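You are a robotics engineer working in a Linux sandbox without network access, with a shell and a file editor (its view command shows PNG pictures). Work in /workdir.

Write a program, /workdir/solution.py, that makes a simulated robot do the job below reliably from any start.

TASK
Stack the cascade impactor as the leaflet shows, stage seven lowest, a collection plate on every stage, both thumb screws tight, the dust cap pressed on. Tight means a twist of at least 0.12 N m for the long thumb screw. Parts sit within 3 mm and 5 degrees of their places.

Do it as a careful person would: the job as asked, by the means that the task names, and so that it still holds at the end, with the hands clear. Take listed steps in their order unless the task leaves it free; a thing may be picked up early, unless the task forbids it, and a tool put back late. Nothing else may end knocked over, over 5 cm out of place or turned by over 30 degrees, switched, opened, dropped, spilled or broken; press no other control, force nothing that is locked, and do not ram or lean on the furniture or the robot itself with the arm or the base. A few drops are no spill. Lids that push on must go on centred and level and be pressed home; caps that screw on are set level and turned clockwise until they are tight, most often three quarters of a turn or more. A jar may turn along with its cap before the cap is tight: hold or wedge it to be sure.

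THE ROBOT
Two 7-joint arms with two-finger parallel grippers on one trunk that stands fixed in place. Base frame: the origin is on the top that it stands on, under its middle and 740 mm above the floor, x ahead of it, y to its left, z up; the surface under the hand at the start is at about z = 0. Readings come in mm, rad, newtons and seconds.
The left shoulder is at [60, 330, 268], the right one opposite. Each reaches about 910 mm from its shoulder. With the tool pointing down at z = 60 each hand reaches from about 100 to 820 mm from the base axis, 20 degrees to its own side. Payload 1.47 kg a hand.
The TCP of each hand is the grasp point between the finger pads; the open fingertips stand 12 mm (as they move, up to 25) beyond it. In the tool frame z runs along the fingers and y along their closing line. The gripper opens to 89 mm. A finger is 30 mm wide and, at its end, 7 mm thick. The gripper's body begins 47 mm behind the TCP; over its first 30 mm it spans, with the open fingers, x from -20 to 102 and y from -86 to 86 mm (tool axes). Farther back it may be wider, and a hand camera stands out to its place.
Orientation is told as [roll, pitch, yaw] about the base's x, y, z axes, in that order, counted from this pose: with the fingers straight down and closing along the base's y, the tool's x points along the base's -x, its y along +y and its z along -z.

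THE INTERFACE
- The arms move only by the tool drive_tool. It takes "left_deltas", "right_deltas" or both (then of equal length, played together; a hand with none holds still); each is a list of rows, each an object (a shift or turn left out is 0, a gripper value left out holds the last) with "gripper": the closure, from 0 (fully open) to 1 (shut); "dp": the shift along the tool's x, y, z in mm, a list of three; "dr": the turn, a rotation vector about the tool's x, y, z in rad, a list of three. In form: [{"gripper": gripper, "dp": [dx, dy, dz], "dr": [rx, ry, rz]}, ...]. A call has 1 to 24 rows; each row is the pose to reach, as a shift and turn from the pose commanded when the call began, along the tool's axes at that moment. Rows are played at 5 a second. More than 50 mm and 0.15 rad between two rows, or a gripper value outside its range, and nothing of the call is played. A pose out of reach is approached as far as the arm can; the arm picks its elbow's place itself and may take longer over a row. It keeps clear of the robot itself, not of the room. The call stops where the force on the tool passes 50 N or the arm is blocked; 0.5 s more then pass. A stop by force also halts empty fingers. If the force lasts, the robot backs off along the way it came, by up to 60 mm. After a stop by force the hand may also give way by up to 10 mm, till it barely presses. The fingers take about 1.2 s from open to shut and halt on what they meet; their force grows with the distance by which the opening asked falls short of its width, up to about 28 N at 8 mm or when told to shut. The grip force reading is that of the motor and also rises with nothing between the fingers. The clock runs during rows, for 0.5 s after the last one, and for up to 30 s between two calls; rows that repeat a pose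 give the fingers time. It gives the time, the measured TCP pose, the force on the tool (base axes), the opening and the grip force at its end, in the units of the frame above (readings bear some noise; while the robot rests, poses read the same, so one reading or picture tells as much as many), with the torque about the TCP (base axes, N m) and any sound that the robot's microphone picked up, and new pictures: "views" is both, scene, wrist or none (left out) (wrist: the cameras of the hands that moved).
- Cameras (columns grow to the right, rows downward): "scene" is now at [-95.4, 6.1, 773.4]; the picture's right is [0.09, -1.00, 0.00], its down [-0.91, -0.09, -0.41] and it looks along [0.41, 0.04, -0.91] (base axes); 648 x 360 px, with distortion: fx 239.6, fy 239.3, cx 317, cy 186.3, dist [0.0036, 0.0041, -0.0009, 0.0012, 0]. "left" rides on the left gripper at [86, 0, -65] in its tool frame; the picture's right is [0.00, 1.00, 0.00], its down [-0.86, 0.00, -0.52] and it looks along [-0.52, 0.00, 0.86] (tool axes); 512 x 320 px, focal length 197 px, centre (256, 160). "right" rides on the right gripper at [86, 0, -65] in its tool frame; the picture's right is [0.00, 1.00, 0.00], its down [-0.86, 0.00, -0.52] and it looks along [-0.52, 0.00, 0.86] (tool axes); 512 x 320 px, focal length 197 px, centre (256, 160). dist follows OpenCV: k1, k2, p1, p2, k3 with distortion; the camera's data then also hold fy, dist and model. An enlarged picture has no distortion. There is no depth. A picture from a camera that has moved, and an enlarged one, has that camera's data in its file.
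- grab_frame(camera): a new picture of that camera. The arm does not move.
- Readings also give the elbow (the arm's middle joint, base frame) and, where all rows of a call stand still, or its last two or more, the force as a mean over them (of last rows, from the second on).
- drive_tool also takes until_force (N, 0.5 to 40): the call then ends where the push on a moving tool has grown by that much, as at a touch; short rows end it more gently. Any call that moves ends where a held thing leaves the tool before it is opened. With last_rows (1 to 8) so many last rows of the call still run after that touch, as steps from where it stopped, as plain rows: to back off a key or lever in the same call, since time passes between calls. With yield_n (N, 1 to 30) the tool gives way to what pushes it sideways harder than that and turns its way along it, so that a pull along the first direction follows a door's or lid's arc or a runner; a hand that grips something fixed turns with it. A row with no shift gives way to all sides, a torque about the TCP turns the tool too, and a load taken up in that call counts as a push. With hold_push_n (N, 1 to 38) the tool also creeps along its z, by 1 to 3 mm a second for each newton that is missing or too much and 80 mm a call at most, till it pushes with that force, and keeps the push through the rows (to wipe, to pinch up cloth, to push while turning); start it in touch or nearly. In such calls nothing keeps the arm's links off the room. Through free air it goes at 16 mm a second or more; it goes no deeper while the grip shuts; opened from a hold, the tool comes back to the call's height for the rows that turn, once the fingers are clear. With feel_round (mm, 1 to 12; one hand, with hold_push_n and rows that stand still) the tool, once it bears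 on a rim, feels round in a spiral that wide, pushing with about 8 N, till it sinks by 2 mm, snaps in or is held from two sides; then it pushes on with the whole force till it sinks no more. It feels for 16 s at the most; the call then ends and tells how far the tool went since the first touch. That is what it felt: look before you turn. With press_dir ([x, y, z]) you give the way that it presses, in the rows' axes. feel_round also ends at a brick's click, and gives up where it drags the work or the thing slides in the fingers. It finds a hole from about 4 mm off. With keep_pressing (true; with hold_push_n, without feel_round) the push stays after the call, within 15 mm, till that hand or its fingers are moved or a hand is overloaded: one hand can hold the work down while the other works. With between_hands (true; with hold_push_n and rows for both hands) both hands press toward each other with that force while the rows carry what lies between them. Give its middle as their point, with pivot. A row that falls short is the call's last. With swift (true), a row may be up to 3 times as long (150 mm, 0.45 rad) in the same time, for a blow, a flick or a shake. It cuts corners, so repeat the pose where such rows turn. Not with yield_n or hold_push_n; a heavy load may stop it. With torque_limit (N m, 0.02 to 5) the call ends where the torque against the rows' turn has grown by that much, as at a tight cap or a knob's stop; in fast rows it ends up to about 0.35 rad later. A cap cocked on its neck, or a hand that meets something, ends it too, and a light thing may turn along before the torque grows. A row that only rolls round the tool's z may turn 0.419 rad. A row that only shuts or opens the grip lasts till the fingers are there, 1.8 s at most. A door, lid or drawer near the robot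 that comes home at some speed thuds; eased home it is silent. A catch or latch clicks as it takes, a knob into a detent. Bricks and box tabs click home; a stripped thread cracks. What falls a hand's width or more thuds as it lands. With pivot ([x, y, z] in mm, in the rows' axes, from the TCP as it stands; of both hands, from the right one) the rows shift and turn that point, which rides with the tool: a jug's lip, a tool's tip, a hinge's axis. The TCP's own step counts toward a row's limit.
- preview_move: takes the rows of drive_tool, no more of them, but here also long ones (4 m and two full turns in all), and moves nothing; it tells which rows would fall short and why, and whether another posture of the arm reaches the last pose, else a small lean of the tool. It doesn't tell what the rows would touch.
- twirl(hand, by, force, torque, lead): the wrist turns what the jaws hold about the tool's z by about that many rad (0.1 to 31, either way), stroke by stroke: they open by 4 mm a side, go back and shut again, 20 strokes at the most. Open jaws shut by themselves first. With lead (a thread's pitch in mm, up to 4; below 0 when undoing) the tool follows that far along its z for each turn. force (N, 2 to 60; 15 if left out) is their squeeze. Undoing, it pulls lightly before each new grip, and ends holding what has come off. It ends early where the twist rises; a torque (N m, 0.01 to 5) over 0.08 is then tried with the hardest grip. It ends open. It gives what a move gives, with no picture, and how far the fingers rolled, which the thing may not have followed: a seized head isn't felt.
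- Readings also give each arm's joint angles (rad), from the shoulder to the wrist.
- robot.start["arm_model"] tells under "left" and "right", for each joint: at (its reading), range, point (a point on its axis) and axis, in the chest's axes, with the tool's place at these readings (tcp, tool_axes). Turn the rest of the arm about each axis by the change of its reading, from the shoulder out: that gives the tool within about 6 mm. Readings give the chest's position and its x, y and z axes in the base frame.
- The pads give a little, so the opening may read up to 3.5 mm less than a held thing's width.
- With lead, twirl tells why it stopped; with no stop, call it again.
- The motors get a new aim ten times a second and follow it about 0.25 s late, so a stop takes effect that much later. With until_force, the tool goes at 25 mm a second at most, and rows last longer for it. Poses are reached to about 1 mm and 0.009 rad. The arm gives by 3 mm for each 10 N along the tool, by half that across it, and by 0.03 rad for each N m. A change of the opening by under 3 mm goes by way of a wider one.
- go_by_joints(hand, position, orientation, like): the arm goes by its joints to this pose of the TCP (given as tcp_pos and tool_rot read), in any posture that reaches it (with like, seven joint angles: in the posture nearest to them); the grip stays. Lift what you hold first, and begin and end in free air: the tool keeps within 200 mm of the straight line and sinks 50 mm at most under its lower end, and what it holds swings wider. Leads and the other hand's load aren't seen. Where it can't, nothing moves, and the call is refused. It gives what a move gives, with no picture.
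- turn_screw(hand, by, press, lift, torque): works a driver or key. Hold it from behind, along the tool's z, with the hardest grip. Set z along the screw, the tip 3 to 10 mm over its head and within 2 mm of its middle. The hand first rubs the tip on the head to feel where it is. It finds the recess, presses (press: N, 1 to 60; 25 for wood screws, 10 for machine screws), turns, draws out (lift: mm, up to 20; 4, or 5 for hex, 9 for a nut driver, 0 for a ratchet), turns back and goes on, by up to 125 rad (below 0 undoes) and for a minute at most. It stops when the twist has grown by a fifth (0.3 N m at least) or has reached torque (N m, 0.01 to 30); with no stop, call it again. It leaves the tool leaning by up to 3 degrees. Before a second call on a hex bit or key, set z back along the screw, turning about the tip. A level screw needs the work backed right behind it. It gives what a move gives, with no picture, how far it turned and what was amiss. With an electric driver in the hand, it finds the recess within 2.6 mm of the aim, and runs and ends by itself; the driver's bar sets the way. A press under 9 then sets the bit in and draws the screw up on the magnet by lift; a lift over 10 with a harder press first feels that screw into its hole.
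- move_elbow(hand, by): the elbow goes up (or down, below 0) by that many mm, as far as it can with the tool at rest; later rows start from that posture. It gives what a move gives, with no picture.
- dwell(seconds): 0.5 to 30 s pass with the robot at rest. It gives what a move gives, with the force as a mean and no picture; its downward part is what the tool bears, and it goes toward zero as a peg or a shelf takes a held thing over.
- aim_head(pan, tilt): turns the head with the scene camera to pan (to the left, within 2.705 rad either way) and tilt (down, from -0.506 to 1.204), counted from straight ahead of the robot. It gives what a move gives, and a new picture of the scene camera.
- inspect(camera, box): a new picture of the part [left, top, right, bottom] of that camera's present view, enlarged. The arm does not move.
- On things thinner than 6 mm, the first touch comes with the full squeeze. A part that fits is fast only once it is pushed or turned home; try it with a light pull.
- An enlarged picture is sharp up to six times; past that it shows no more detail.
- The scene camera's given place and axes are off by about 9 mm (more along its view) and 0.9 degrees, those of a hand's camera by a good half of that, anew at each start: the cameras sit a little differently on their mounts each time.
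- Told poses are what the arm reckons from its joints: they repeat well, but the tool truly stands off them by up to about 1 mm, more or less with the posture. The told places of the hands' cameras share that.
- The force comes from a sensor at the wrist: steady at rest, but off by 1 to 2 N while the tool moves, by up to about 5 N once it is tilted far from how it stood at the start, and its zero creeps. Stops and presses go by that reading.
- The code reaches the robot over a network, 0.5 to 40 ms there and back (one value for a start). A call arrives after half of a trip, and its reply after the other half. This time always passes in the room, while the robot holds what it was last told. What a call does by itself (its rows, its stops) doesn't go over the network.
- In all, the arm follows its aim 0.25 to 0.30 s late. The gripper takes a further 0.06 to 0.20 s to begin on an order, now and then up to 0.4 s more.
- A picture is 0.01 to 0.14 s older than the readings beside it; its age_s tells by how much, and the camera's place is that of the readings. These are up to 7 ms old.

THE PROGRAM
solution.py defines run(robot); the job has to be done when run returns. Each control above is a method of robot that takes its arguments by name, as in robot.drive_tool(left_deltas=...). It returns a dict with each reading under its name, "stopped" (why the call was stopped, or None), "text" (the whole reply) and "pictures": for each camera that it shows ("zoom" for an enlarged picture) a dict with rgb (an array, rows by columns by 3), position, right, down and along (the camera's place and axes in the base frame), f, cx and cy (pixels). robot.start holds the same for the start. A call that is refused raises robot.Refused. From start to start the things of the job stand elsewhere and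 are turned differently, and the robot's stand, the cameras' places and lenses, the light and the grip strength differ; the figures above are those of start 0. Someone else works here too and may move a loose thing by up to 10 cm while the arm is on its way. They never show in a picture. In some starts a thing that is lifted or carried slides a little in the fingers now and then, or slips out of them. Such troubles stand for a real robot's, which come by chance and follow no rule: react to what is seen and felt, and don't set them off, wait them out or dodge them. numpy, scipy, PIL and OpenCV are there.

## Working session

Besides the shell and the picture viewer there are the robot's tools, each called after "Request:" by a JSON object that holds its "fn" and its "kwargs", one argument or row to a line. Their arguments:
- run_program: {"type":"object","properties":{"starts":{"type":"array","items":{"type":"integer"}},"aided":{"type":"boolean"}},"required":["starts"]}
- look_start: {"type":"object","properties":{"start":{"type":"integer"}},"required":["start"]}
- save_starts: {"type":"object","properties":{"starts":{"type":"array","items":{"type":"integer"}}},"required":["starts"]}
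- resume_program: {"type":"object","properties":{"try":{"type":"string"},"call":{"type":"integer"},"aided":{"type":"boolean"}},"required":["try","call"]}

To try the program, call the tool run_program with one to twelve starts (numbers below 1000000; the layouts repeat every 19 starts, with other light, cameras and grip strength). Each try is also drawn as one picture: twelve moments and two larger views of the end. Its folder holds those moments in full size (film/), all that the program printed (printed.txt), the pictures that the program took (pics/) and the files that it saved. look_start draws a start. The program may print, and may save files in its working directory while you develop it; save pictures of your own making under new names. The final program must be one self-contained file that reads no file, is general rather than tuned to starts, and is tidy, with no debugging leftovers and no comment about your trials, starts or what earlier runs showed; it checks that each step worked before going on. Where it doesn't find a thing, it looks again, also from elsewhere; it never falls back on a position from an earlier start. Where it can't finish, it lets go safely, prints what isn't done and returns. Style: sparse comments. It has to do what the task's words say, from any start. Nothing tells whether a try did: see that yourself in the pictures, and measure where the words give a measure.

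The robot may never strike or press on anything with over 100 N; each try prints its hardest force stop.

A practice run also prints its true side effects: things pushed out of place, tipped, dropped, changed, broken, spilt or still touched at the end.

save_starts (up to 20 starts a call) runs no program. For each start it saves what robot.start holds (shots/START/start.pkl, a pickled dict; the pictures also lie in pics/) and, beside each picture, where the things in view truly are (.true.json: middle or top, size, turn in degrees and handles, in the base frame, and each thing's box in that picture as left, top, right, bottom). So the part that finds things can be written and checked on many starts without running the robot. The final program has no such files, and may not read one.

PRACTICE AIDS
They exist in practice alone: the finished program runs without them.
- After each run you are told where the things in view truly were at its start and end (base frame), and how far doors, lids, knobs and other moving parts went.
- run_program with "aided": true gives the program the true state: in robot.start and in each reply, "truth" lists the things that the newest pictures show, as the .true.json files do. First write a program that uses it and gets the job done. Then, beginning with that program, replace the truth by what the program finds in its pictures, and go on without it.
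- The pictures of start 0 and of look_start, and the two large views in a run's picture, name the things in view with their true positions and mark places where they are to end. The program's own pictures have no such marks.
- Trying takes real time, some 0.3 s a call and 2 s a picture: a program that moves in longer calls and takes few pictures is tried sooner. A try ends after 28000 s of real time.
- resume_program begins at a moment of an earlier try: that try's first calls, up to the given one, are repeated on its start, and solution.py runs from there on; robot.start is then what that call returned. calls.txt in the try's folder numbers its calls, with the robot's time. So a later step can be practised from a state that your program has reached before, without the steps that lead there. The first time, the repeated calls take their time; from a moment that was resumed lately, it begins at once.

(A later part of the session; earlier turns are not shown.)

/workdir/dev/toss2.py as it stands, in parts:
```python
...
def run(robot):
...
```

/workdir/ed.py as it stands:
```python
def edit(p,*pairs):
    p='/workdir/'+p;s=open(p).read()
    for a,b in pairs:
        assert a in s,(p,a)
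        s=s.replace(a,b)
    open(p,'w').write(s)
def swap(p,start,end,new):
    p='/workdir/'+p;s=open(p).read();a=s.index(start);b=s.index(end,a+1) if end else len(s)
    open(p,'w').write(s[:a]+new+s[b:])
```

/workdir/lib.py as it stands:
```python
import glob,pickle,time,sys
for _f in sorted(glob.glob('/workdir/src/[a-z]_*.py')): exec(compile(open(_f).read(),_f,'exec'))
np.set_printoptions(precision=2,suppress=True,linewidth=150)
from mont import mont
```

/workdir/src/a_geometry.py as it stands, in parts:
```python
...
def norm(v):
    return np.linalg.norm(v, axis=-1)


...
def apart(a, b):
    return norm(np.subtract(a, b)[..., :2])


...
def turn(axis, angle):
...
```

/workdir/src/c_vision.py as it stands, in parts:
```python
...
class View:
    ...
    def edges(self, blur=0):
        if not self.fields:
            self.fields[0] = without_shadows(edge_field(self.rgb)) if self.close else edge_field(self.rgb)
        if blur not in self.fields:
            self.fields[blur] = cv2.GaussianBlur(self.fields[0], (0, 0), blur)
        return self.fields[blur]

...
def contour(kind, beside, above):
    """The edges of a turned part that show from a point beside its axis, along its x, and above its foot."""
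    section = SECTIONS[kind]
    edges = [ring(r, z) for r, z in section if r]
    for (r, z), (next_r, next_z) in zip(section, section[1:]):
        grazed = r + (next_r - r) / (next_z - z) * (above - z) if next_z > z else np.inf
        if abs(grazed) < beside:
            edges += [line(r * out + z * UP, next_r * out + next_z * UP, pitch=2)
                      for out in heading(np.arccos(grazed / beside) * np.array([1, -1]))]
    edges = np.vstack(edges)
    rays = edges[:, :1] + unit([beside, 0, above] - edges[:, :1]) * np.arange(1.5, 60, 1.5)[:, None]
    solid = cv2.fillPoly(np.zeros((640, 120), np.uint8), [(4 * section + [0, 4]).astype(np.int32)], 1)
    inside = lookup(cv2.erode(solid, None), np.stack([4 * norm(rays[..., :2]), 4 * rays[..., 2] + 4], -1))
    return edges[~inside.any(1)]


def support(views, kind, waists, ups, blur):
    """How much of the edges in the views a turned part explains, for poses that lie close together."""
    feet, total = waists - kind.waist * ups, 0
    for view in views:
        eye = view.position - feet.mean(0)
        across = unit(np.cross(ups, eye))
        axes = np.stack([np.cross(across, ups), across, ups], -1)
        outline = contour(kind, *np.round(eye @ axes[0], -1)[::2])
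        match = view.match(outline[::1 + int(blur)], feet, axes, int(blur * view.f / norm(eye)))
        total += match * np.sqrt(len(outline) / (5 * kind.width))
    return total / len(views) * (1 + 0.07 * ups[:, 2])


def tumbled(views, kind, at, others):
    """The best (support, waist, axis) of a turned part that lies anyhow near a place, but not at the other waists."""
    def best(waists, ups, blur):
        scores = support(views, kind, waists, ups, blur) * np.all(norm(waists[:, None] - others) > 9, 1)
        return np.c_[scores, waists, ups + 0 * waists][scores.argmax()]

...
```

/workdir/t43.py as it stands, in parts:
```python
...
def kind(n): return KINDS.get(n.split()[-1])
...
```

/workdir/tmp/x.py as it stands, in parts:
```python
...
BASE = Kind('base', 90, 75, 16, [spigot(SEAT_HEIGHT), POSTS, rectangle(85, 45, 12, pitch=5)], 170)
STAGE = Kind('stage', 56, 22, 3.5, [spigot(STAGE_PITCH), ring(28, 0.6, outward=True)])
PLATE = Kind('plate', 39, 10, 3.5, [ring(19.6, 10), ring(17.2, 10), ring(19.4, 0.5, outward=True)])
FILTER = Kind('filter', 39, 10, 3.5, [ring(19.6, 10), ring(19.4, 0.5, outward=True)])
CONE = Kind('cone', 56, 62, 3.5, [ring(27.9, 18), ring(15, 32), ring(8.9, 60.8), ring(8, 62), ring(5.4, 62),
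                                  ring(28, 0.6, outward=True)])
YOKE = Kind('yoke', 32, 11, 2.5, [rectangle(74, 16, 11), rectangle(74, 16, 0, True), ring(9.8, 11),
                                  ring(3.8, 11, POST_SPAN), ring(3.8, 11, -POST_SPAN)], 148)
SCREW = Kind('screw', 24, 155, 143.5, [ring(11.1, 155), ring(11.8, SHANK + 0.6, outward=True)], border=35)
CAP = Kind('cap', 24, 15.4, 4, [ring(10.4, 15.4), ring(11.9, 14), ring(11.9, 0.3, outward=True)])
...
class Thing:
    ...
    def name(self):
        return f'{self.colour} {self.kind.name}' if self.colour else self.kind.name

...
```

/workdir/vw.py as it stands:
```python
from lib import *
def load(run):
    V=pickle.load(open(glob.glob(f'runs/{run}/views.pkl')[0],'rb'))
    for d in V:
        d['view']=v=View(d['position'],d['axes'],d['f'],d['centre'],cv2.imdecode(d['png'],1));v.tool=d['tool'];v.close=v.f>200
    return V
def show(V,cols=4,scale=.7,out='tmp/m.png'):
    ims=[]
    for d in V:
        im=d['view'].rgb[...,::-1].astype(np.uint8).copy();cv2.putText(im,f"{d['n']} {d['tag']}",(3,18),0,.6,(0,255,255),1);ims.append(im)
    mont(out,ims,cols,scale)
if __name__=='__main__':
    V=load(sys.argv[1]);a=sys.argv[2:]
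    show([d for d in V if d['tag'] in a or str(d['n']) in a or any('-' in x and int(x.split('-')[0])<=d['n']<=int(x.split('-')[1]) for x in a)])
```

Request:
{"fn": "run_program", "kwargs": {
  "starts": [209,211,213,216,218,219,61,63],
  "aided": true
}}

```text
start 209: the program ran to its end; ended at 1244 s after 723 calls; force stops 0; side effects: ci stage4 is still touched; picture: runs/033_start209/film.png
truly, at the start (base frame, mm): impactor base middle [274.0, 152.0, 38.0], turned -141.0 degrees; backup filter middle [224.0, -42.0, 5.0], turned 58.0 degrees; black jet stage middle [424.0, 207.0, 11.0], turned 10.0 degrees; collection plate middle [45.0, 236.0, 5.0], turned 32.0 degrees; purple jet stage middle [387.0, 61.0, 11.0], turned -44.0 degrees; collection plate middle [138.0, -143.0, 5.0], turned 95.0 degrees; blue jet stage middle [429.0, 472.0, 11.0], turned 144.0 degrees; collection plate middle [254.0, 285.0, 5.0], turned 144.0 degrees; green jet stage middle [350.0, -39.0, 11.0], turned -2.0 degrees; collection plate middle [110.0, 0.0, 5.0], turned -145.0 degrees; yellow jet stage middle [675.0, 303.0, 11.0], turned 86.0 degrees; collection plate middle [95.0, 183.0, 5.0], turned -157.0 degrees; orange jet stage middle [597.0, 479.0, 11.0], turned 103.0 degrees; collection plate middle [63.0, -68.0, 5.0], turned -26.0 degrees; red jet stage middle [598.0, 233.0, 11.0], turned -133.0 degrees; collection plate middle [139.0, 75.0, 5.0], turned -140.0 degrees
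truly, at the end (base frame, mm): impactor base middle [274.0, 152.0, 38.0], turned -141.0 degrees; backup filter middle [224.0, -42.0, 5.0], turned 58.0 degrees; black jet stage middle [425.0, 207.0, 11.0], turned 10.0 degrees; collection plate middle [45.0, 236.0, 5.0], turned 32.0 degrees; purple jet stage middle [387.0, 61.0, 11.0], turned -44.0 degrees; collection plate middle [138.0, -143.0, 5.0], turned 95.0 degrees; collection plate middle [383.0, 183.0, 5.0], turned -71.0 degrees; green jet stage middle [303.0, -2.0, 122.0], turned 26.0 degrees; collection plate middle [514.0, 250.0, 5.0], turned -161.0 degrees; collection plate middle [95.0, 183.0, 5.0], turned -157.0 degrees; collection plate middle [63.0, -68.0, 5.0], turned -26.0 degrees; collection plate middle [139.0, 75.0, 5.0], turned -140.0 degrees; clamp yoke middle [305.0, 412.0, 6.0], turned -128.0 degrees; long thumb screw middle [-71.0, -129.0, 86.0], turned -125.0 degrees; long thumb screw middle [-15.0, -169.0, 86.0], turned -125.0 degrees; dust cap middle [220.0, -105.0, 8.0], turned -43.0 degrees

plate toss | 0/10plate: the fallen plate could not be taken up
 0/None(d102) 0/None(d87) 0/0 ok
plate flip 0/0 90/89 | 180/180 0/0 ok
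cap flip None/0 None/89 | None/180 None/89 None/0 ok
cone flip None/0 | None/113 None/0 ok
green stage flip 0/0 90/90 SETUP Blocked('no free spot for the green stage')locked: no free spot for the green stage

During handling of the above exception, another exception occurred:

Traceback (most recent call last):
  File "solution.py", line 2352, in run
    except Exception as e: print(' SETUP',repr(e)[:60],end='');j.free_hands()
                                                               ~~~~~~~~~~~~^^
  File "solution.py", line 2208, in free_hands
    self.set_aside(arm, {})
    ~~~~~~~~~~~~~~^^^^^^^^^
  File "solution.py", line 1677, in set_aside
    raise Blocked(f'no free spot for the {thing.name}')
<run_path>.Blocked: no free spot for the green stage

cpu 274

start 211: the program ran to its end; ended at 1046 s after 604 calls; force stops 0; side effects: none; picture: runs/033_start211/film.png
truly, at the start (base frame, mm): impactor base middle [367.0, 368.0, 38.0], turned 48.0 degrees; backup filter middle [224.0, 282.0, 5.0], turned 170.0 degrees; black jet stage middle [570.0, 269.0, 11.0], turned -119.0 degrees; purple jet stage middle [341.0, 513.0, 11.0], turned 13.0 degrees; collection plate middle [134.0, 229.0, 5.0], turned -121.0 degrees; blue jet stage middle [378.0, 620.0, 11.0], turned -7.0 degrees; collection plate middle [271.0, 58.0, 5.0], turned -2.0 degrees; green jet stage middle [475.0, 290.0, 11.0], turned -128.0 degrees; collection plate middle [488.0, 202.0, 5.0], turned 42.0 degrees; yellow jet stage middle [577.0, 471.0, 11.0], turned -150.0 degrees; collection plate middle [32.0, -127.0, 5.0], turned 3.0 degrees; orange jet stage middle [622.0, 555.0, 11.0], turned -21.0 degrees; collection plate middle [435.0, 115.0, 5.0], turned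 177.0 degrees; red jet stage middle [733.0, 387.0, 11.0], turned -37.0 degrees; collection plate middle [113.0, -147.0, 5.0], turned -61.0 degrees; inlet cone middle [514.0, 533.0, 31.0], turned -136.0 degrees
truly, at the end (base frame, mm): impactor base middle [367.0, 368.0, 38.0], turned 48.0 degrees; backup filter middle [224.0, 282.0, 5.0], turned 170.0 degrees; black jet stage middle [570.0, 269.0, 11.0], turned -119.0 degrees; collection plate middle [228.0, 450.0, 5.0], turned 171.0 degrees; purple jet stage middle [315.0, 533.0, 11.0], turned 11.0 degrees; collection plate middle [134.0, 229.0, 5.0], turned -121.0 degrees; blue jet stage middle [378.0, 620.0, 11.0], turned -7.0 degrees; collection plate middle [271.0, 58.0, 5.0], turned -2.0 degrees; green jet stage middle [475.0, 290.0, 11.0], turned -128.0 degrees; collection plate middle [245.0, -12.0, 5.0], turned 45.0 degrees; yellow jet stage middle [577.0, 471.0, 11.0], turned -150.0 degrees; collection plate middle [32.0, -127.0, 5.0], turned 3.0 degrees; orange jet stage middle [622.0, 555.0, 11.0], turned -21.0 degrees; collection plate middle [347.0, 92.0, 19.0], turned -150.0 degrees; red jet stage middle [733.0, 387.0, 11.0], turned -37.0 degrees; collection plate middle [113.0, -147.0, 5.0], turned -61.0 degrees

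plate flip 0/10 0/0 | 0/None(d159) 90/73plate: the fallen plate could not be taken up
 90/74plate: the fallen plate could not be taken up
 90/74plate: the fallen plate could not be taken up
 90/74plate: the fallen plate could not be taken up
 90/73plate: the fallen plate could not be taken up
 90/74plate: the fallen plate could not be taken up
 FAIL gave up after six attempts
cone flip 0/0 | None/113 None/0 ok
purple stage flip 0/0 90/90 | None/180 90/90 0/0 ok
cap flip None/0 | None/90 None/0 ok
plate toss SETUP ValueError('high <= 0') | okcpu 288

start 213: the program ran to its end; ended at 895 s after 499 calls; force stops 0; side effects: none; picture: runs/033_start213/film.png
truly, at the start (base frame, mm): impactor base middle [260.0, 164.0, 38.0], turned -130.0 degrees; backup filter middle [124.0, -14.0, 5.0], turned -28.0 degrees; black jet stage middle [401.0, 248.0, 11.0], turned 133.0 degrees; collection plate middle [195.0, -81.0, 5.0], turned 147.0 degrees; purple jet stage middle [349.0, 413.0, 11.0], turned -138.0 degrees; collection plate middle [233.0, -156.0, 5.0], turned 33.0 degrees; blue jet stage middle [267.0, 349.0, 11.0], turned -28.0 degrees; collection plate middle [285.0, -95.0, 5.0], turned -43.0 degrees; green jet stage middle [204.0, 285.0, 11.0], turned -132.0 degrees; collection plate middle [441.0, 190.0, 5.0], turned 157.0 degrees; yellow jet stage middle [567.0, 165.0, 11.0], turned -66.0 degrees; collection plate middle [114.0, 237.0, 5.0], turned -11.0 degrees; orange jet stage middle [443.0, 347.0, 11.0], turned 134.0 degrees; collection plate middle [121.0, -121.0, 5.0], turned -43.0 degrees; red jet stage middle [621.0, 386.0, 11.0], turned -5.0 degrees; collection plate middle [35.0, 177.0, 5.0], turned -84.0 degrees
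truly, at the end (base frame, mm): impactor base middle [260.0, 164.0, 38.0], turned -130.0 degrees; backup filter middle [124.0, -14.0, 5.0], turned -28.0 degrees; black jet stage middle [401.0, 248.0, 11.0], turned 133.0 degrees; collection plate middle [195.0, -81.0, 5.0], turned 147.0 degrees; purple jet stage middle [522.0, 238.0, 11.0], turned -164.0 degrees; collection plate middle [233.0, -156.0, 5.0], turned 33.0 degrees; blue jet stage middle [426.0, 83.0, 11.0], turned -18.0 degrees; collection plate middle [285.0, -95.0, 5.0], turned -43.0 degrees; green jet stage middle [204.0, 285.0, 11.0], turned -132.0 degrees; collection plate middle [498.0, 165.0, 5.0], turned -122.0 degrees; yellow jet stage middle [567.0, 164.0, 11.0], turned -65.0 degrees; collection plate middle [114.0, 237.0, 5.0], turned -11.0 degrees; orange jet stage middle [443.0, 347.0, 11.0], turned 134.0 degrees; collection plate middle [121.0, -121.0, 5.0], turned -43.0 degrees; red jet stage middle [621.0, 386.0, 11.0], turned -5.0 degrees; collection plate middle [35.0, 177.0, 5.0], turned -84.0 degrees

purple stage toss | 34/33 0/0 ok
blue stage flip 0/0 90/90 | 180/180 90/90 0/0 ok
plate toss | 36/35 0/0 ok
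cap flip None/0 | None/89cap: the fallen cap could not be taken up
 None/90 None/0 ok
plate flip 0/0 90/89 | 180/180 0/0 okcpu 213

start 216: the program ran to its end; ended at 1025 s after 547 calls; force stops 0; side effects: none; picture: runs/033_start216/film.png
truly, at the start (base frame, mm): impactor base middle [313.0, 238.0, 38.0], turned -135.0 degrees; backup filter middle [216.0, 323.0, 5.0], turned -38.0 degrees; black jet stage middle [281.0, 403.0, 11.0], turned -147.0 degrees; collection plate middle [172.0, 132.0, 5.0], turned -57.0 degrees; purple jet stage middle [451.0, 118.0, 11.0], turned -19.0 degrees; collection plate middle [289.0, 56.0, 5.0], turned 121.0 degrees; blue jet stage middle [480.0, 504.0, 11.0], turned -129.0 degrees; collection plate middle [254.0, -37.0, 5.0], turned -158.0 degrees; green jet stage middle [688.0, 463.0, 11.0], turned -39.0 degrees; collection plate middle [57.0, 173.0, 5.0], turned 108.0 degrees; yellow jet stage middle [592.0, 344.0, 11.0], turned -1.0 degrees; collection plate middle [100.0, -158.0, 5.0], turned 57.0 degrees; orange jet stage middle [570.0, 461.0, 11.0], turned 46.0 degrees; collection plate middle [-7.0, 208.0, 5.0], turned -40.0 degrees; red jet stage middle [491.0, 296.0, 11.0], turned -104.0 degrees; collection plate middle [529.0, 188.0, 5.0], turned -37.0 degrees
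truly, at the end (base frame, mm): impactor base middle [313.0, 238.0, 38.0], turned -135.0 degrees; backup filter middle [216.0, 323.0, 5.0], turned -38.0 degrees; black jet stage middle [377.0, 63.0, 11.0], turned 87.0 degrees; collection plate middle [172.0, 132.0, 5.0], turned -57.0 degrees; purple jet stage middle [451.0, 118.0, 11.0], turned -19.0 degrees; collection plate middle [289.0, 56.0, 5.0], turned 121.0 degrees; blue jet stage middle [480.0, 504.0, 11.0], turned -129.0 degrees; collection plate middle [319.0, 11.0, 5.0], turned 26.0 degrees; green jet stage middle [688.0, 463.0, 11.0], turned -39.0 degrees; collection plate middle [57.0, 173.0, 5.0], turned 108.0 degrees; yellow jet stage middle [570.0, 358.0, 11.0], turned -113.0 degrees; collection plate middle [100.0, -158.0, 5.0], turned 57.0 degrees; orange jet stage middle [571.0, 461.0, 11.0], turned 46.0 degrees; collection plate middle [-7.0, 208.0, 5.0], turned -40.0 degrees; red jet stage middle [491.0, 296.0, 11.0], turned -104.0 degrees; collection plate middle [529.0, 188.0, 5.0], turned -37.0 degrees

cone flip None/0 | None/114 None/0 ok
black stage flip 0/0 90/90 | None/180 90/90 0/0 ok
plate flip 0/0 90/89 | 180/180 0/0 ok
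cap flip None/0 None/90 SETUP Blocked('no free spot for the cap') | ok
yellow stage toss | 35/34 0/0 okcpu 257

start 218: the program ran to its end; ended at 1054 s after 568 calls; force stops 0; side effects: none; picture: runs/033_start218/film.png
truly, at the start (base frame, mm): impactor base middle [226.0, 129.0, 38.0], turned -95.0 degrees; backup filter middle [297.0, -75.0, 5.0], turned 56.0 degrees; black jet stage middle [120.0, 120.0, 11.0], turned -95.0 degrees; collection plate middle [226.0, -105.0, 5.0], turned -67.0 degrees; purple jet stage middle [111.0, -23.0, 11.0], turned -124.0 degrees; collection plate middle [330.0, -222.0, 5.0], turned 99.0 degrees; blue jet stage middle [495.0, 323.0, 11.0], turned -95.0 degrees; collection plate middle [332.0, -313.0, 5.0], turned 179.0 degrees; green jet stage middle [385.0, 163.0, 11.0], turned 54.0 degrees; collection plate middle [297.0, -150.0, 5.0], turned -99.0 degrees; yellow jet stage middle [315.0, 271.0, 11.0], turned -85.0 degrees; collection plate middle [128.0, -127.0, 5.0], turned 91.0 degrees; orange jet stage middle [307.0, 552.0, 11.0], turned 143.0 degrees; collection plate middle [161.0, -358.0, 5.0], turned 65.0 degrees; collection plate middle [391.0, 22.0, 5.0], turned 29.0 degrees; inlet cone middle [307.0, 373.0, 31.0], turned -49.0 degrees
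truly, at the end (base frame, mm): impactor base middle [226.0, 129.0, 38.0], turned -95.0 degrees; backup filter middle [297.0, -75.0, 5.0], turned 56.0 degrees; black jet stage middle [120.0, 120.0, 11.0], turned -95.0 degrees; collection plate middle [226.0, -105.0, 5.0], turned -67.0 degrees; purple jet stage middle [111.0, -23.0, 11.0], turned -124.0 degrees; collection plate middle [330.0, -222.0, 5.0], turned 99.0 degrees; blue jet stage middle [399.0, 217.0, 11.0], turned 87.0 degrees; collection plate middle [332.0, -313.0, 5.0], turned 179.0 degrees; green jet stage middle [376.0, -61.0, 11.0], turned 32.0 degrees; collection plate middle [297.0, -150.0, 5.0], turned -99.0 degrees; yellow jet stage middle [315.0, 271.0, 11.0], turned -85.0 degrees; collection plate middle [128.0, -127.0, 5.0], turned 91.0 degrees; orange jet stage middle [307.0, 552.0, 11.0], turned 143.0 degrees; collection plate middle [161.0, -358.0, 5.0], turned 65.0 degrees; red jet stage middle [210.0, 434.0, 11.0], turned 100.0 degrees; collection plate middle [402.0, 310.0, 5.0], turned -85.0 degrees

green stage toss | 31/29 0/0 ok
plate flip 0/0 90/89 | 180/180 0/0 ok
screw toss | None/86screw: no hand gets there
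 None/85screw: no hand gets there
 None/86screw: no hand gets there
 None/85screw: no hand gets there
 None/86screw: no hand gets there
 None/86screw: no hand gets there
 FAIL gave up after six attempts
blue stage flip 0/0 90/90 | 180/180 90/92 0/0 ok
plate toss | 32/32 0/0 okcpu 339

start 219: the program ran to its end; ended at 953 s after 515 calls; force stops 0; side effects: none; picture: runs/033_start219/film.png
truly, at the start (base frame, mm): impactor base middle [290.0, 271.0, 38.0], turned -108.0 degrees; backup filter middle [345.0, 87.0, 5.0], turned -26.0 degrees; black jet stage middle [688.0, 429.0, 11.0], turned -114.0 degrees; collection plate middle [505.0, 137.0, 5.0], turned 110.0 degrees; purple jet stage middle [325.0, 468.0, 11.0], turned -123.0 degrees; collection plate middle [289.0, 33.0, 5.0], turned -83.0 degrees; blue jet stage middle [518.0, 605.0, 11.0], turned -46.0 degrees; collection plate middle [-138.0, 59.0, 5.0], turned 5.0 degrees; green jet stage middle [550.0, 214.0, 11.0], turned 8.0 degrees; collection plate middle [245.0, 107.0, 5.0], turned 58.0 degrees; yellow jet stage middle [441.0, 524.0, 11.0], turned -35.0 degrees; collection plate middle [403.0, 45.0, 5.0], turned -83.0 degrees; orange jet stage middle [425.0, 377.0, 11.0], turned -76.0 degrees; collection plate middle [44.0, 132.0, 5.0], turned 126.0 degrees; red jet stage middle [525.0, 328.0, 11.0], turned 66.0 degrees; collection plate middle [291.0, -87.0, 5.0], turned -134.0 degrees
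truly, at the end (base frame, mm): impactor base middle [290.0, 271.0, 38.0], turned -108.0 degrees; backup filter middle [345.0, 87.0, 5.0], turned -26.0 degrees; black jet stage middle [196.0, 81.0, 11.0], turned 176.0 degrees; purple jet stage middle [325.0, 468.0, 11.0], turned -123.0 degrees; collection plate middle [268.0, 36.0, 5.0], turned -19.0 degrees; collection plate middle [-138.0, 59.0, 5.0], turned 5.0 degrees; green jet stage middle [550.0, 214.0, 11.0], turned 8.0 degrees; collection plate middle [450.0, 550.0, 5.0], turned -11.0 degrees; yellow jet stage middle [713.0, 495.0, 11.0], turned -11.0 degrees; collection plate middle [403.0, 45.0, 5.0], turned -83.0 degrees; orange jet stage middle [425.0, 377.0, 11.0], turned -76.0 degrees; collection plate middle [44.0, 132.0, 5.0], turned 126.0 degrees; collection plate middle [291.0, -87.0, 5.0], turned -134.0 degrees; clamp yoke middle [419.0, 189.0, 6.0], turned -135.0 degrees; long thumb screw middle [39.0, -92.0, 86.0], turned -129.0 degrees; long thumb screw middle [92.0, -135.0, 86.0], turned -129.0 degrees

yellow stage toss | 35/34yellow stage: the fallen yellow stage could not be taken up
 0/0 ok
cone flip None/0 | None/113 None/0 ok
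plate flip 0/0 90/89 | 180/180 90/None(d1) 90/90 0/0 ok
plate toss | 42/40 0/0 ok
black stage flip 0/0 90/89 | 180/180 90/89 0/0 okcpu 259

start 61: the program ran to its end; ended at 1359 s after 759 calls; force stops 0; side effects: none; picture: runs/033_start61/film.png
truly, at the start (base frame, mm): impactor base middle [260.0, 164.0, 38.0], turned -130.0 degrees; backup filter middle [124.0, -14.0, 5.0], turned -28.0 degrees; black jet stage middle [401.0, 248.0, 11.0], turned 133.0 degrees; collection plate middle [195.0, -81.0, 5.0], turned 147.0 degrees; purple jet stage middle [349.0, 413.0, 11.0], turned -138.0 degrees; collection plate middle [233.0, -156.0, 5.0], turned 33.0 degrees; blue jet stage middle [267.0, 349.0, 11.0], turned -28.0 degrees; collection plate middle [285.0, -95.0, 5.0], turned -43.0 degrees; green jet stage middle [204.0, 285.0, 11.0], turned -132.0 degrees; collection plate middle [441.0, 190.0, 5.0], turned 157.0 degrees; yellow jet stage middle [567.0, 165.0, 11.0], turned -66.0 degrees; collection plate middle [114.0, 237.0, 5.0], turned -11.0 degrees; orange jet stage middle [443.0, 347.0, 11.0], turned 134.0 degrees; collection plate middle [121.0, -121.0, 5.0], turned -43.0 degrees; red jet stage middle [621.0, 386.0, 11.0], turned -5.0 degrees; collection plate middle [35.0, 177.0, 5.0], turned -84.0 degrees
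truly, at the end (base frame, mm): impactor base middle [260.0, 164.0, 38.0], turned -130.0 degrees; backup filter middle [124.0, -14.0, 5.0], turned -28.0 degrees; black jet stage middle [401.0, 248.0, 11.0], turned 133.0 degrees; collection plate middle [195.0, -81.0, 5.0], turned 147.0 degrees; purple jet stage middle [349.0, 413.0, 11.0], turned -138.0 degrees; collection plate middle [233.0, -156.0, 5.0], turned 33.0 degrees; blue jet stage middle [267.0, 349.0, 11.0], turned -28.0 degrees; collection plate middle [285.0, -95.0, 5.0], turned -43.0 degrees; green jet stage middle [204.0, 285.0, 11.0], turned -132.0 degrees; collection plate middle [239.0, 297.0, 16.0], turned -38.0 degrees; yellow jet stage middle [567.0, 165.0, 11.0], turned -66.0 degrees; collection plate middle [114.0, 237.0, 5.0], turned -11.0 degrees; orange jet stage middle [443.0, 347.0, 11.0], turned 134.0 degrees; collection plate middle [121.0, -121.0, 5.0], turned -43.0 degrees; red jet stage middle [496.0, 262.0, 11.0], turned 20.0 degrees; collection plate middle [35.0, 177.0, 5.0], turned -84.0 degrees

red stage toss | 34/34 0/0 ok
plate toss | 41/40plate: no hand gets there
 41/40plate: no hand gets there
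 41/41plate: no hand gets there
 41/40plate: no hand gets there
 41/40plate: no hand gets there
 41/40plate: no hand gets there
 FAIL gave up after six attempts
plate flip 0/10 SETUP Blocked('no hand gets there') | 0/0 ok
cap flip None/0 None/90 | None/180 None/89 None/0 ok
screw toss | None/83screw: the fallen screw could not be taken up
 None/None None/83screw: the fallen screw could not be taken up
 None/85screw: the fallen screw could not be taken up
 None/None None/None None/86screw: the fallen screw could not be taken up
 None/86screw: the fallen screw could not be taken up
 None/86screw: the fallen screw could not be taken up
 FAIL gave up after six attemptscpu 402

start 63: the program ran to its end; ended at 803 s after 458 calls; force stops 0; side effects: none; picture: runs/033_start63/film.png
truly, at the start (base frame, mm): impactor base middle [338.0, -305.0, 38.0], turned -51.0 degrees; backup filter middle [677.0, -371.0, 5.0], turned -177.0 degrees; black jet stage middle [199.0, -87.0, 11.0], turned -45.0 degrees; collection plate middle [426.0, -72.0, 5.0], turned -39.0 degrees; purple jet stage middle [200.0, -187.0, 11.0], turned 53.0 degrees; collection plate middle [480.0, -391.0, 5.0], turned 148.0 degrees; blue jet stage middle [185.0, 74.0, 11.0], turned -20.0 degrees; collection plate middle [463.0, -470.0, 5.0], turned 116.0 degrees; green jet stage middle [371.0, -124.0, 11.0], turned -153.0 degrees; collection plate middle [250.0, -472.0, 5.0], turned -98.0 degrees; yellow jet stage middle [0.0, -144.0, 11.0], turned 117.0 degrees; collection plate middle [556.0, -353.0, 5.0], turned -66.0 degrees; orange jet stage middle [106.0, -34.0, 11.0], turned -106.0 degrees; collection plate middle [672.0, -491.0, 5.0], turned 19.0 degrees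; red jet stage middle [198.0, -376.0, 11.0], turned -88.0 degrees; collection plate middle [340.0, -514.0, 5.0], turned 172.0 degrees
truly, at the end (base frame, mm): impactor base middle [338.0, -305.0, 38.0], turned -51.0 degrees; backup filter middle [677.0, -371.0, 5.0], turned -177.0 degrees; black jet stage middle [196.0, -86.0, 11.0], turned -175.0 degrees; collection plate middle [426.0, -72.0, 5.0], turned -39.0 degrees; purple jet stage middle [200.0, -187.0, 11.0], turned 53.0 degrees; collection plate middle [125.0, -159.0, 5.0], turned 44.0 degrees; blue jet stage middle [185.0, 74.0, 11.0], turned -20.0 degrees; collection plate middle [463.0, -470.0, 5.0], turned 116.0 degrees; green jet stage middle [371.0, -124.0, 11.0], turned -153.0 degrees; collection plate middle [250.0, -472.0, 5.0], turned -98.0 degrees; yellow jet stage middle [0.0, -144.0, 11.0], turned 117.0 degrees; collection plate middle [556.0, -353.0, 5.0], turned -66.0 degrees; orange jet stage middle [106.0, -34.0, 11.0], turned -106.0 degrees; collection plate middle [672.0, -491.0, 5.0], turned 19.0 degrees; red jet stage middle [198.0, -376.0, 11.0], turned -88.0 degrees; collection plate middle [340.0, -514.0, 5.0], turned 172.0 degrees

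screw toss | None/85screw: no hand gets there
 None/None None/None None/None None/None ok
cap flip None/0 | None/89 None/0 ok
black stage toss | 34/33 0/0 ok
cone flip 0/0 | 114/111 0/0 ok
plate toss | 41/None(d220) 41/39 0/0 okcpu 228
```

```bash
cd /workdir && for s in 209 211; do echo == $s; grep -v "STATE\|\(left\|right\) $" runs/033_start$s/debug.txt | grep "=====\|round\|righting\|grip\|poses\|aside\|TROUBLE\|FAILED\|TRUE" | sed 's/array(//g; s/  */ /g' | cut -c1-170 | head -24; done
```

```text
== 209
46 ===== ['plate', 0, 42, 'stage']
58 grip True 39.1 27.7 [-0.1 0.2 0.2] [-0.21 -0.14 0.21]
81 poses (0.25, 10) (0.25, 9) (0.24, 8) (0.24, 8) (0.23, 9) (0.23, 21) (0.2, 26) (0.19, 29)
81 round [ 95.03 -21.2 13. ] 3 [0.25] [110.01 -0.09 13.75] [-0.07 -0.17 0.98] [True, True, True]
81 TRUE 0/10 {'name': 'collection plate', 'centre': [110.0, 0.0, 5.0], 'size': [39.0, 39.0, 10.0], 'yaw': -145.0, 'tilt': 0, 'foot_top_z': [0.0, 10.0]}
84 righting right 3.24 68 0.09 -0.25 -0.41 [1.35 0.07 0. 2.57 0.23 0.72 0.47]
89 grip True 0.0 21.0 [-0.1 -0.2 -0.2] [-0.22 -0.3 -0.1 ]
91 TROUBLE plate the fallen plate could not be taken up
112 poses (0.17, 153) (0.17, 30) (0.16, 23) (0.16, 168) (0.16, 172) (0.15, 35) (0.15, 4) (0.15, 136)
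112 round [419.63 87.82 13. ] 3 [0.17] [386.16 59.47 16.86] [-0.38 -0.23 -0.9 ] [False, False, False]
112 TRUE 0/None(d102) {'name': 'collection plate', 'centre': [383.0, 183.0, 5.0], 'size': [39.0, 39.0, 10.0], 'yaw': -71.0, 'tilt': 0, 'foot_top_z': [0.0, 10.0]}
118 poses (0.16, 28) (0.16, 31) (0.16, 23) (0.15, 22) (0.15, 34) (0.15, 38) (0.15, 19) (0.14, 28)
118 round [455.16 230.8 13. ] 3 [0.16] [430.94 206.45 31.48] [ 0.44 -0.17 0.88] [False, False, False]
118 TRUE 0/None(d87) {'name': 'collection plate', 'centre': [383.0, 183.0, 5.0], 'size': [39.0, 39.0, 10.0], 'yaw': -71.0, 'tilt': 0, 'foot_top_z': [0.0, 10.0]}
124 poses (0.41, 1) (0.32, 176) (0.31, 8) (0.29, 5) (0.29, 20) (0.28, 22) (0.28, 163) (0.28, 16)
124 round [368.94 202.21 13. ] 3 [0.41] [383.47 183.37 4.72] [-0. 0.02 1. ] [True, True, True]
124 TRUE 0/0 {'name': 'collection plate', 'centre': [383.0, 183.0, 5.0], 'size': [39.0, 39.0, 10.0], 'yaw': -71.0, 'tilt': 0, 'foot_top_z': [0.0, 10.0]}
124 ===== ['plate', 2]
135 poses (0.44, 0) (0.44, 1) (0.43, 0) (0.43, 1) (0.33, 6) (0.32, 6) (0.32, 6) (0.32, 177)
135 round [111.18 1.5 5. ] 3 [0.44] [113.22 0.14 5.02] [-0.01 -0. 1. ] [True, True, True]
135 TRUE 0/0 {'name': 'collection plate', 'centre': [113.0, -1.0, 5.0], 'size': [39.0, 39.0, 10.0], 'yaw': -143.0, 'tilt': 0, 'foot_top_z': [0.0, 10.0]}
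139 righting left 7.81 24 7.21 -0.5 1.02 [0.96 0.2 0.22 2.47 0.47 0.85 0.54]
144 grip True 38.8 28.0 [-0.2 0.4 -0.2] [0.29 0.1 0.49]
153 aside [508. 202. 0.] 1.48 2.63
== 211
55 ===== ['plate', 2]
61 poses (0.31, 10) (0.31, 11) (0.31, 6) (0.29, 11) (0.27, 13) (0.27, 20) (0.25, 175) (0.24, 163)
61 round [433.35 103.27 5. ] 3 [0.31] [434.22 116.84 3.81] [ 0.06 -0.18 0.98] [True, True, True]
61 TRUE 0/10 {'name': 'collection plate', 'centre': [435.0, 115.0, 5.0], 'size': [39.0, 39.0, 10.0], 'yaw': 177.0, 'tilt': 0, 'foot_top_z': [0.0, 10.0]}
64 righting right 7.49 5 6.99 -0.5 0.84 [ 1.07 0.9 -0.08 1.29 -0.33 1.3 -0.73]
69 grip True 39.3 26.9 [ 0.1 -0.3 0.2] [-0.17 -0.15 0.23]
78 aside [352. 94. 0.] 1.89 2.21
88 poses (0.46, 4) (0.46, 4) (0.36, 178) (0.36, 73) (0.34, 2) (0.34, 5) (0.34, 6) (0.33, 174)
88 round [352. 94. 5.] 3 [0.46] [360.95 77.39 5.81] [ 0.04 -0.06 1. ] [True, True, True]
88 TRUE 0/0 {'name': 'collection plate', 'centre': [361.0, 78.0, 5.0], 'size': [39.0, 39.0, 10.0], 'yaw': -3.0, 'tilt': 0, 'foot_top_z': [0.0, 10.0]}
92 righting right 7.57 24 7.21 -0.5 1.02 [ 0.99 0.8 -0.05 1.44 -0.01 1.4 -0.09]
97 grip True 39.3 27.8 [ 0.5 -0.3 0.5] [ 0.09 -0.01 0.19]
106 aside [352. 94. 0.] 0.36 2.56
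126 poses (0.21, 67) (0.18, 81) (0.17, 70) (0.12, 98) (0.11, 70) (0.09, 83) (0.08, 97) (0.08, 84)
126 round [74.49 25.82 13. ] 3 [0.21] [46.97 55.6 21.69] [-0.01 0.92 0.39] [True, True, True]
126 TRUE 0/None(d159) {'name': 'collection plate', 'centre': [32.0, -127.0, 5.0], 'size': [39.0, 39.0, 10.0], 'yaw': 3.0, 'tilt': 0, 'foot_top_z': [0.0, 10.0]}
138 poses (0.33, 73) (0.29, 74) (0.27, 74) (0.26, 74) (0.25, 90) (0.23, 61) (0.22, 61) (0.2, 106)
138 round [350.64 90.25 13. ] 3 [0.33] [316.71 129.6 35.23] [-0.58 0.76 0.29] [False, True, True]
138 TRUE 90/73 {'name': 'collection plate', 'centre': [347.0, 92.0, 19.0], 'size': [39.0, 39.0, 10.0], 'yaw': -151.0, 'tilt': 90, 'foot_top_z': [-4.0, 43.0]}
141 righting left 1.98 18 1.25 0.25 -0.5 [ 0.88 -0.21 -0.24 2.98 0.15 0.13 -0.43]
146 grip True 0.0 22.4 [ 0. 0.1 -0.3] [ 0.73 -0.07 0.1 ]
148 TROUBLE plate the fallen plate could not be taken up
166 poses (0.34, 74) (0.28, 74) (0.26, 75) (0.23, 90) (0.22, 86) (0.2, 84) (0.15, 116) (0.15, 85)
166 round [350.44 97.04 13. ] 3 [0.34] [329.7 137.67 42.2 ] [-0.58 0.77 0.26] [True, True, True]
```

```bash
cd /workdir && python3 - <<'E'
from vw import *
A=load('033_start209');B=load('033_start211');C=load('033_start219')
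import subprocess
print(subprocess.run("grep -B2 '90/None' runs/033_start219/debug.txt | cut -c1-200; grep -B2 '0/10' runs/033_start61/debug.txt | cut -c1-200",shell=True,capture_output=True,text=True).stdout)
def sel(V,n): return [d for d in V if d['tag']=='look_round' and d['n']<=n][-3:]
n=int(subprocess.run("grep '90/None' runs/033_start219/debug.txt",shell=True,capture_output=True,text=True).stdout.split()[0])
show(sel(A,81)+sel(B,61)+sel(B,138)+sel(C,n)+sel(B,126)+sel(A,112),6,.55)
E
```

```text
287 poses (0.23, 89) (0.23, 90) (0.21, 88) (0.21, 88) (0.12, 68) (0.11, 69) (0.1, 60) (0.1, 81)
287 round [268.  34.   5.] 3 [0.23] [267.13  33.28  20.08] [0.27 0.96 0.  ] [True, True, True]
287 TRUE  90/None(d1) {'name': 'collection plate', 'centre': [267.0, 33.0, 19.0], 'size': [39.0, 39.0, 10.0], 'yaw': 165.0, 'tilt': 90, 'foot_top_z': [-8.0, 47.0]}
262 poses (0.44, 10) (0.42, 13) (0.4, 4) (0.39, 7) (0.37, 8) (0.36, 8) (0.36, 28) (0.36, 17)
262 round [115.56 235.     5.  ] 2 [0.44] [114.33 236.56   5.92] [0.16 0.1  0.98] [True, True]
262 TRUE  0/10 {'name': 'collection plate', 'centre': [114.0, 237.0, 5.0], 'size': [39.0, 39.0, 10.0], 'yaw': -11.0, 'tilt': 0, 'foot_top_z': [0.0, 10.0]}
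```

View /workdir/tmp/m.png

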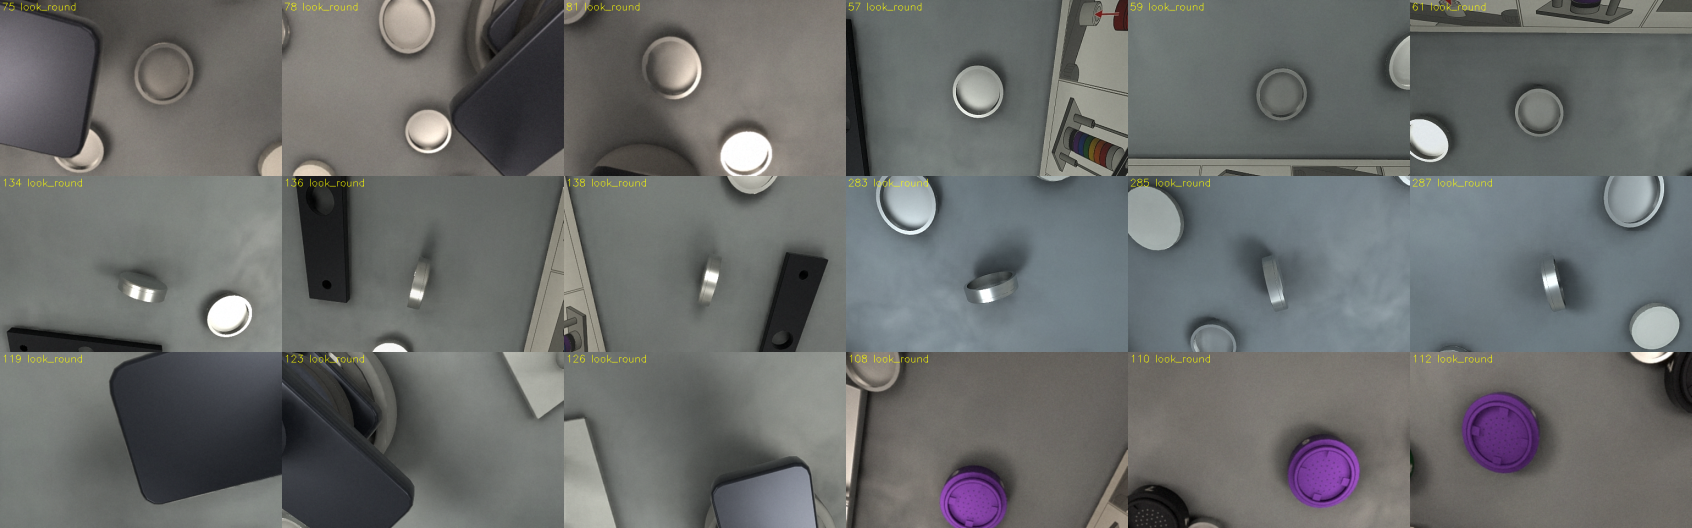

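```bash
cd /workdir && python3 - <<'E'
from ed import *
edit('src/c_vision.py',
("""    return edges[~inside.any(1)]
""","""    edges = edges[~inside.any(1)]
    seen = (edges[:, 0] - [beside, 0, above]) @ turn(1, np.arctan2(beside, above))
    return edges[np.sort(np.unique(np.round(seen / seen[:, 2:] * 130), axis=0, return_index=True)[1])]
"""),
("""        total += match * np.sqrt(len(outline) / (5 * kind.width))
    return total / len(views) * (1 + 0.07 * ups[:, 2])""","""        total += np.sqrt(np.maximum(match, 0) * np.sqrt(len(outline) / (5 * kind.width)))
    return (total / len(views)) ** 2 * (1 + 0.07 * ups[:, 2])"""),
("others) > 9, 1)","others) > 12, 1)"))
E
cat > t44.py <<'E'
from vw import *
import re,lib
from multiprocessing import Pool
lib.DEBUG=lambda *a:0
KINDS={k.name:k for k in (BASE,STAGE,PLATE,FILTER,CONE,YOKE,SCREW,CAP)}
def cases(pat):
    C=[]
    for r in sorted(glob.glob(f'runs/{pat}')):
        r=r[5:];V=[d for d in load(r) if d['tag']=='look_round']
        for l in open(f'runs/{r}/debug.txt'):
            if '=====' in l: name=l.split("'")[1]
            if ' round ' in l:
                n=int(l.split()[0]);g=[np.array(x.split(),float) for x in re.findall(r'\[([-\d. e]+)\]',l)];k=int(l.split(']')[1].split()[0])
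                C.append(dict(run=r,n=n,name=name,kind=KINDS[name.split()[-1]],at=g[0],score=g[1][0],waist=g[2],up=g[3],views=[d['view'] for d in V if d['n']<=n][-k:]))
            if ' TRUE ' in l: C[-1]['true']=eval(l[l.index('{'):]) if '{' in l else None
    return C
def deg(u): return int(round(np.degrees(np.arccos(np.clip(u[2],-1,1)))))
def f(k):
    c=C[k];s,w,u=tumbled(c['views'],c['kind'],c['at'],np.zeros((0,3)));t=c['true']
    if t and apart(t['centre'],c['at'])>50: t=dict(tilt='far')
    return f"{k} {c['run'][9:]}/{c['n']} {c['name'][:5]} T {t and t['tilt']} was {deg(c['up'])} {c['score']:.2f} now {deg(u)} {s[0]:.2f} d{norm(w-c['waist']):.0f}"
if __name__=='__main__':
    C=cases('033*');S=[k for k,c in enumerate(C) if c['score']<.36 or c['kind'] is SCREW or 7<deg(c['up'])<13 or c['kind'] is CAP]
    with Pool(2) as p:
        for r in p.imap(f,S): print(r)
E
OMP_NUM_THREADS=1 timeout 575 python3 t44.py | paste - -
```

```text
0 209/81 plate T 0 was 11 0.25 now 1 0.30 d9	1 209/112 plate T far was 154 0.17 now 15 0.15 d12
2 209/118 plate T far was 28 0.16 now 31 0.14 d6	5 209/163 plate T 90 was 89 0.25 now 91 0.24 d1
6 209/197 plate T 180 was 180 0.32 now 177 0.30 d0	8 209/237 cap T None was 0 0.40 now 1 0.34 d0
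9 209/264 cap T None was 89 0.37 now 89 0.33 d0	10 209/299 cap T None was 180 0.31 now 0 0.28 d1
11 209/329 cap T None was 89 0.41 now 89 0.35 d0	12 209/356 cap T None was 0 0.33 now 2 0.27 d1
14 209/396 cone T None was 114 0.32 now 113 0.30 d0	16 209/429 green T 0 was 0 0.34 now 1 0.31 d0
18 211/61 plate T 0 was 11 0.31 now 7 0.27 d9	20 211/126 plate T far was 67 0.21 now 68 0.07 d3
21 211/138 plate T 90 was 73 0.33 now 94 0.18 d52	22 211/166 plate T 90 was 75 0.34 now 95 0.16 d55
23 211/197 plate T 90 was 74 0.34 now 90 0.19 d53	24 211/228 plate T 90 was 74 0.34 now 90 0.20 d53
25 211/256 plate T 90 was 74 0.34 now 95 0.17 d53	26 211/286 plate T 90 was 74 0.34 now 90 0.21 d53
28 211/345 cone T None was 114 0.30 now 113 0.27 d0	35 211/505 cap T None was 0 0.54 now 0 0.46 d0
36 211/546 cap T None was 91 0.43 now 90 0.36 d0	37 211/573 cap T None was 0 0.54 now 0 0.47 d0
47 213/303 cap T None was 0 0.51 now 1 0.44 d0	48 213/337 cap T None was 90 0.43 now 90 0.35 d0
49 213/365 cap T None was 90 0.41 now 89 0.36 d0	50 213/393 cap T None was 0 0.61 now 1 0.53 d0
52 213/429 plate T 90 was 89 0.26 now 90 0.21 d0	53 213/465 plate T 180 was 180 0.31 now 177 0.28 d0
56 216/92 cone T None was 114 0.30 now 114 0.28 d0	58 216/126 black T 0 was 0 0.33 now 2 0.29 d0
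61 216/224 black T 90 was 91 0.35 now 91 0.33 d0	62 216/255 black T 0 was 0 0.35 now 5 0.31 d0
64 216/293 plate T 90 was 89 0.30 now 90 0.25 d0	65 216/325 plate T 180 was 180 0.30 now 179 0.28 d0
67 216/362 cap T None was 0 0.44 now 1 0.36 d0	68 216/394 cap T None was 90 0.41 now 90 0.33 d1
74 218/161 plate T 90 was 89 0.25 now 90 0.20 d0	75 218/194 plate T 180 was 180 0.31 now 179 0.29 d0
77 218/254 screw T None was 86 0.49 now 86 0.66 d0	78 218/272 screw T None was 86 0.39 now 85 0.54 d0
79 218/291 screw T None was 87 0.45 now 86 0.63 d0	80 218/310 screw T None was 85 0.48 now 86 0.65 d1
81 218/329 screw T None was 87 0.47 now 86 0.63 d1	82 218/346 screw T None was 86 0.41 now 86 0.54 d0
85 218/430 blue  T 180 was 180 0.35 now 179 0.32 d0	93 219/149 cone T None was 114 0.28 now 113 0.26 d0
96 219/215 plate T 90 was 90 0.29 now 90 0.23 d1	97 219/257 plate T 180 was 180 0.34 now 178 0.32 d0
98 219/287 plate T 90 was 90 0.23 now 92 0.17 d1	99 219/302 plate T 90 was 90 0.29 now 91 0.25 d0
116 61/262 plate T 0 was 11 0.44 now 4 0.42 d2	118 61/337 cap T None was 0 0.59 now 1 0.52 d0
119 61/366 cap T None was 91 0.40 now 90 0.35 d0	120 61/441 cap T None was 180 0.42 now 0 0.38 d0
121 61/472 cap T None was 89 0.42 now 90 0.36 d0	122 61/505 cap T None was 0 0.48 now 1 0.42 d0
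123 61/539 screw T None was 84 0.36 now 86 0.44 d1	124 61/567 screw T None was 88 0.35 now 90 0.36 d3
125 61/579 screw T None was 84 0.36 now 86 0.44 d1	126 61/613 screw T None was 85 0.37 now 86 0.43 d0
127 61/655 screw T None was 70 0.21 now 97 0.20 d73	128 61/661 screw T None was 68 0.20 now 76 0.14 d22
129 61/676 screw T None was 87 0.36 now 86 0.48 d0	130 61/714 screw T None was 86 0.37 now 84 0.44 d2
131 61/749 screw T None was 86 0.38 now 86 0.44 d0	132 63/98 screw T None was 85 0.32 now 82 0.33 d13
133 63/119 screw T None was 84 0.33 now 83 0.34 d0	134 63/150 screw T None was 65 0.24 now 82 0.32 d68
135 63/161 cap T None was 0 0.43 now 2 0.35 d1	136 63/202 cap T None was 90 0.44 now 89 0.31 d0
137 63/228 cap T None was 0 0.57 now 1 0.50 d0	138 63/277 black T 34 was 34 0.32 now 35 0.29 d0
141 63/348 cone T 114 was 112 0.30 now 112 0.25 d0	143 63/410 plate T far was 146 0.18 now 28 0.16 d6
```

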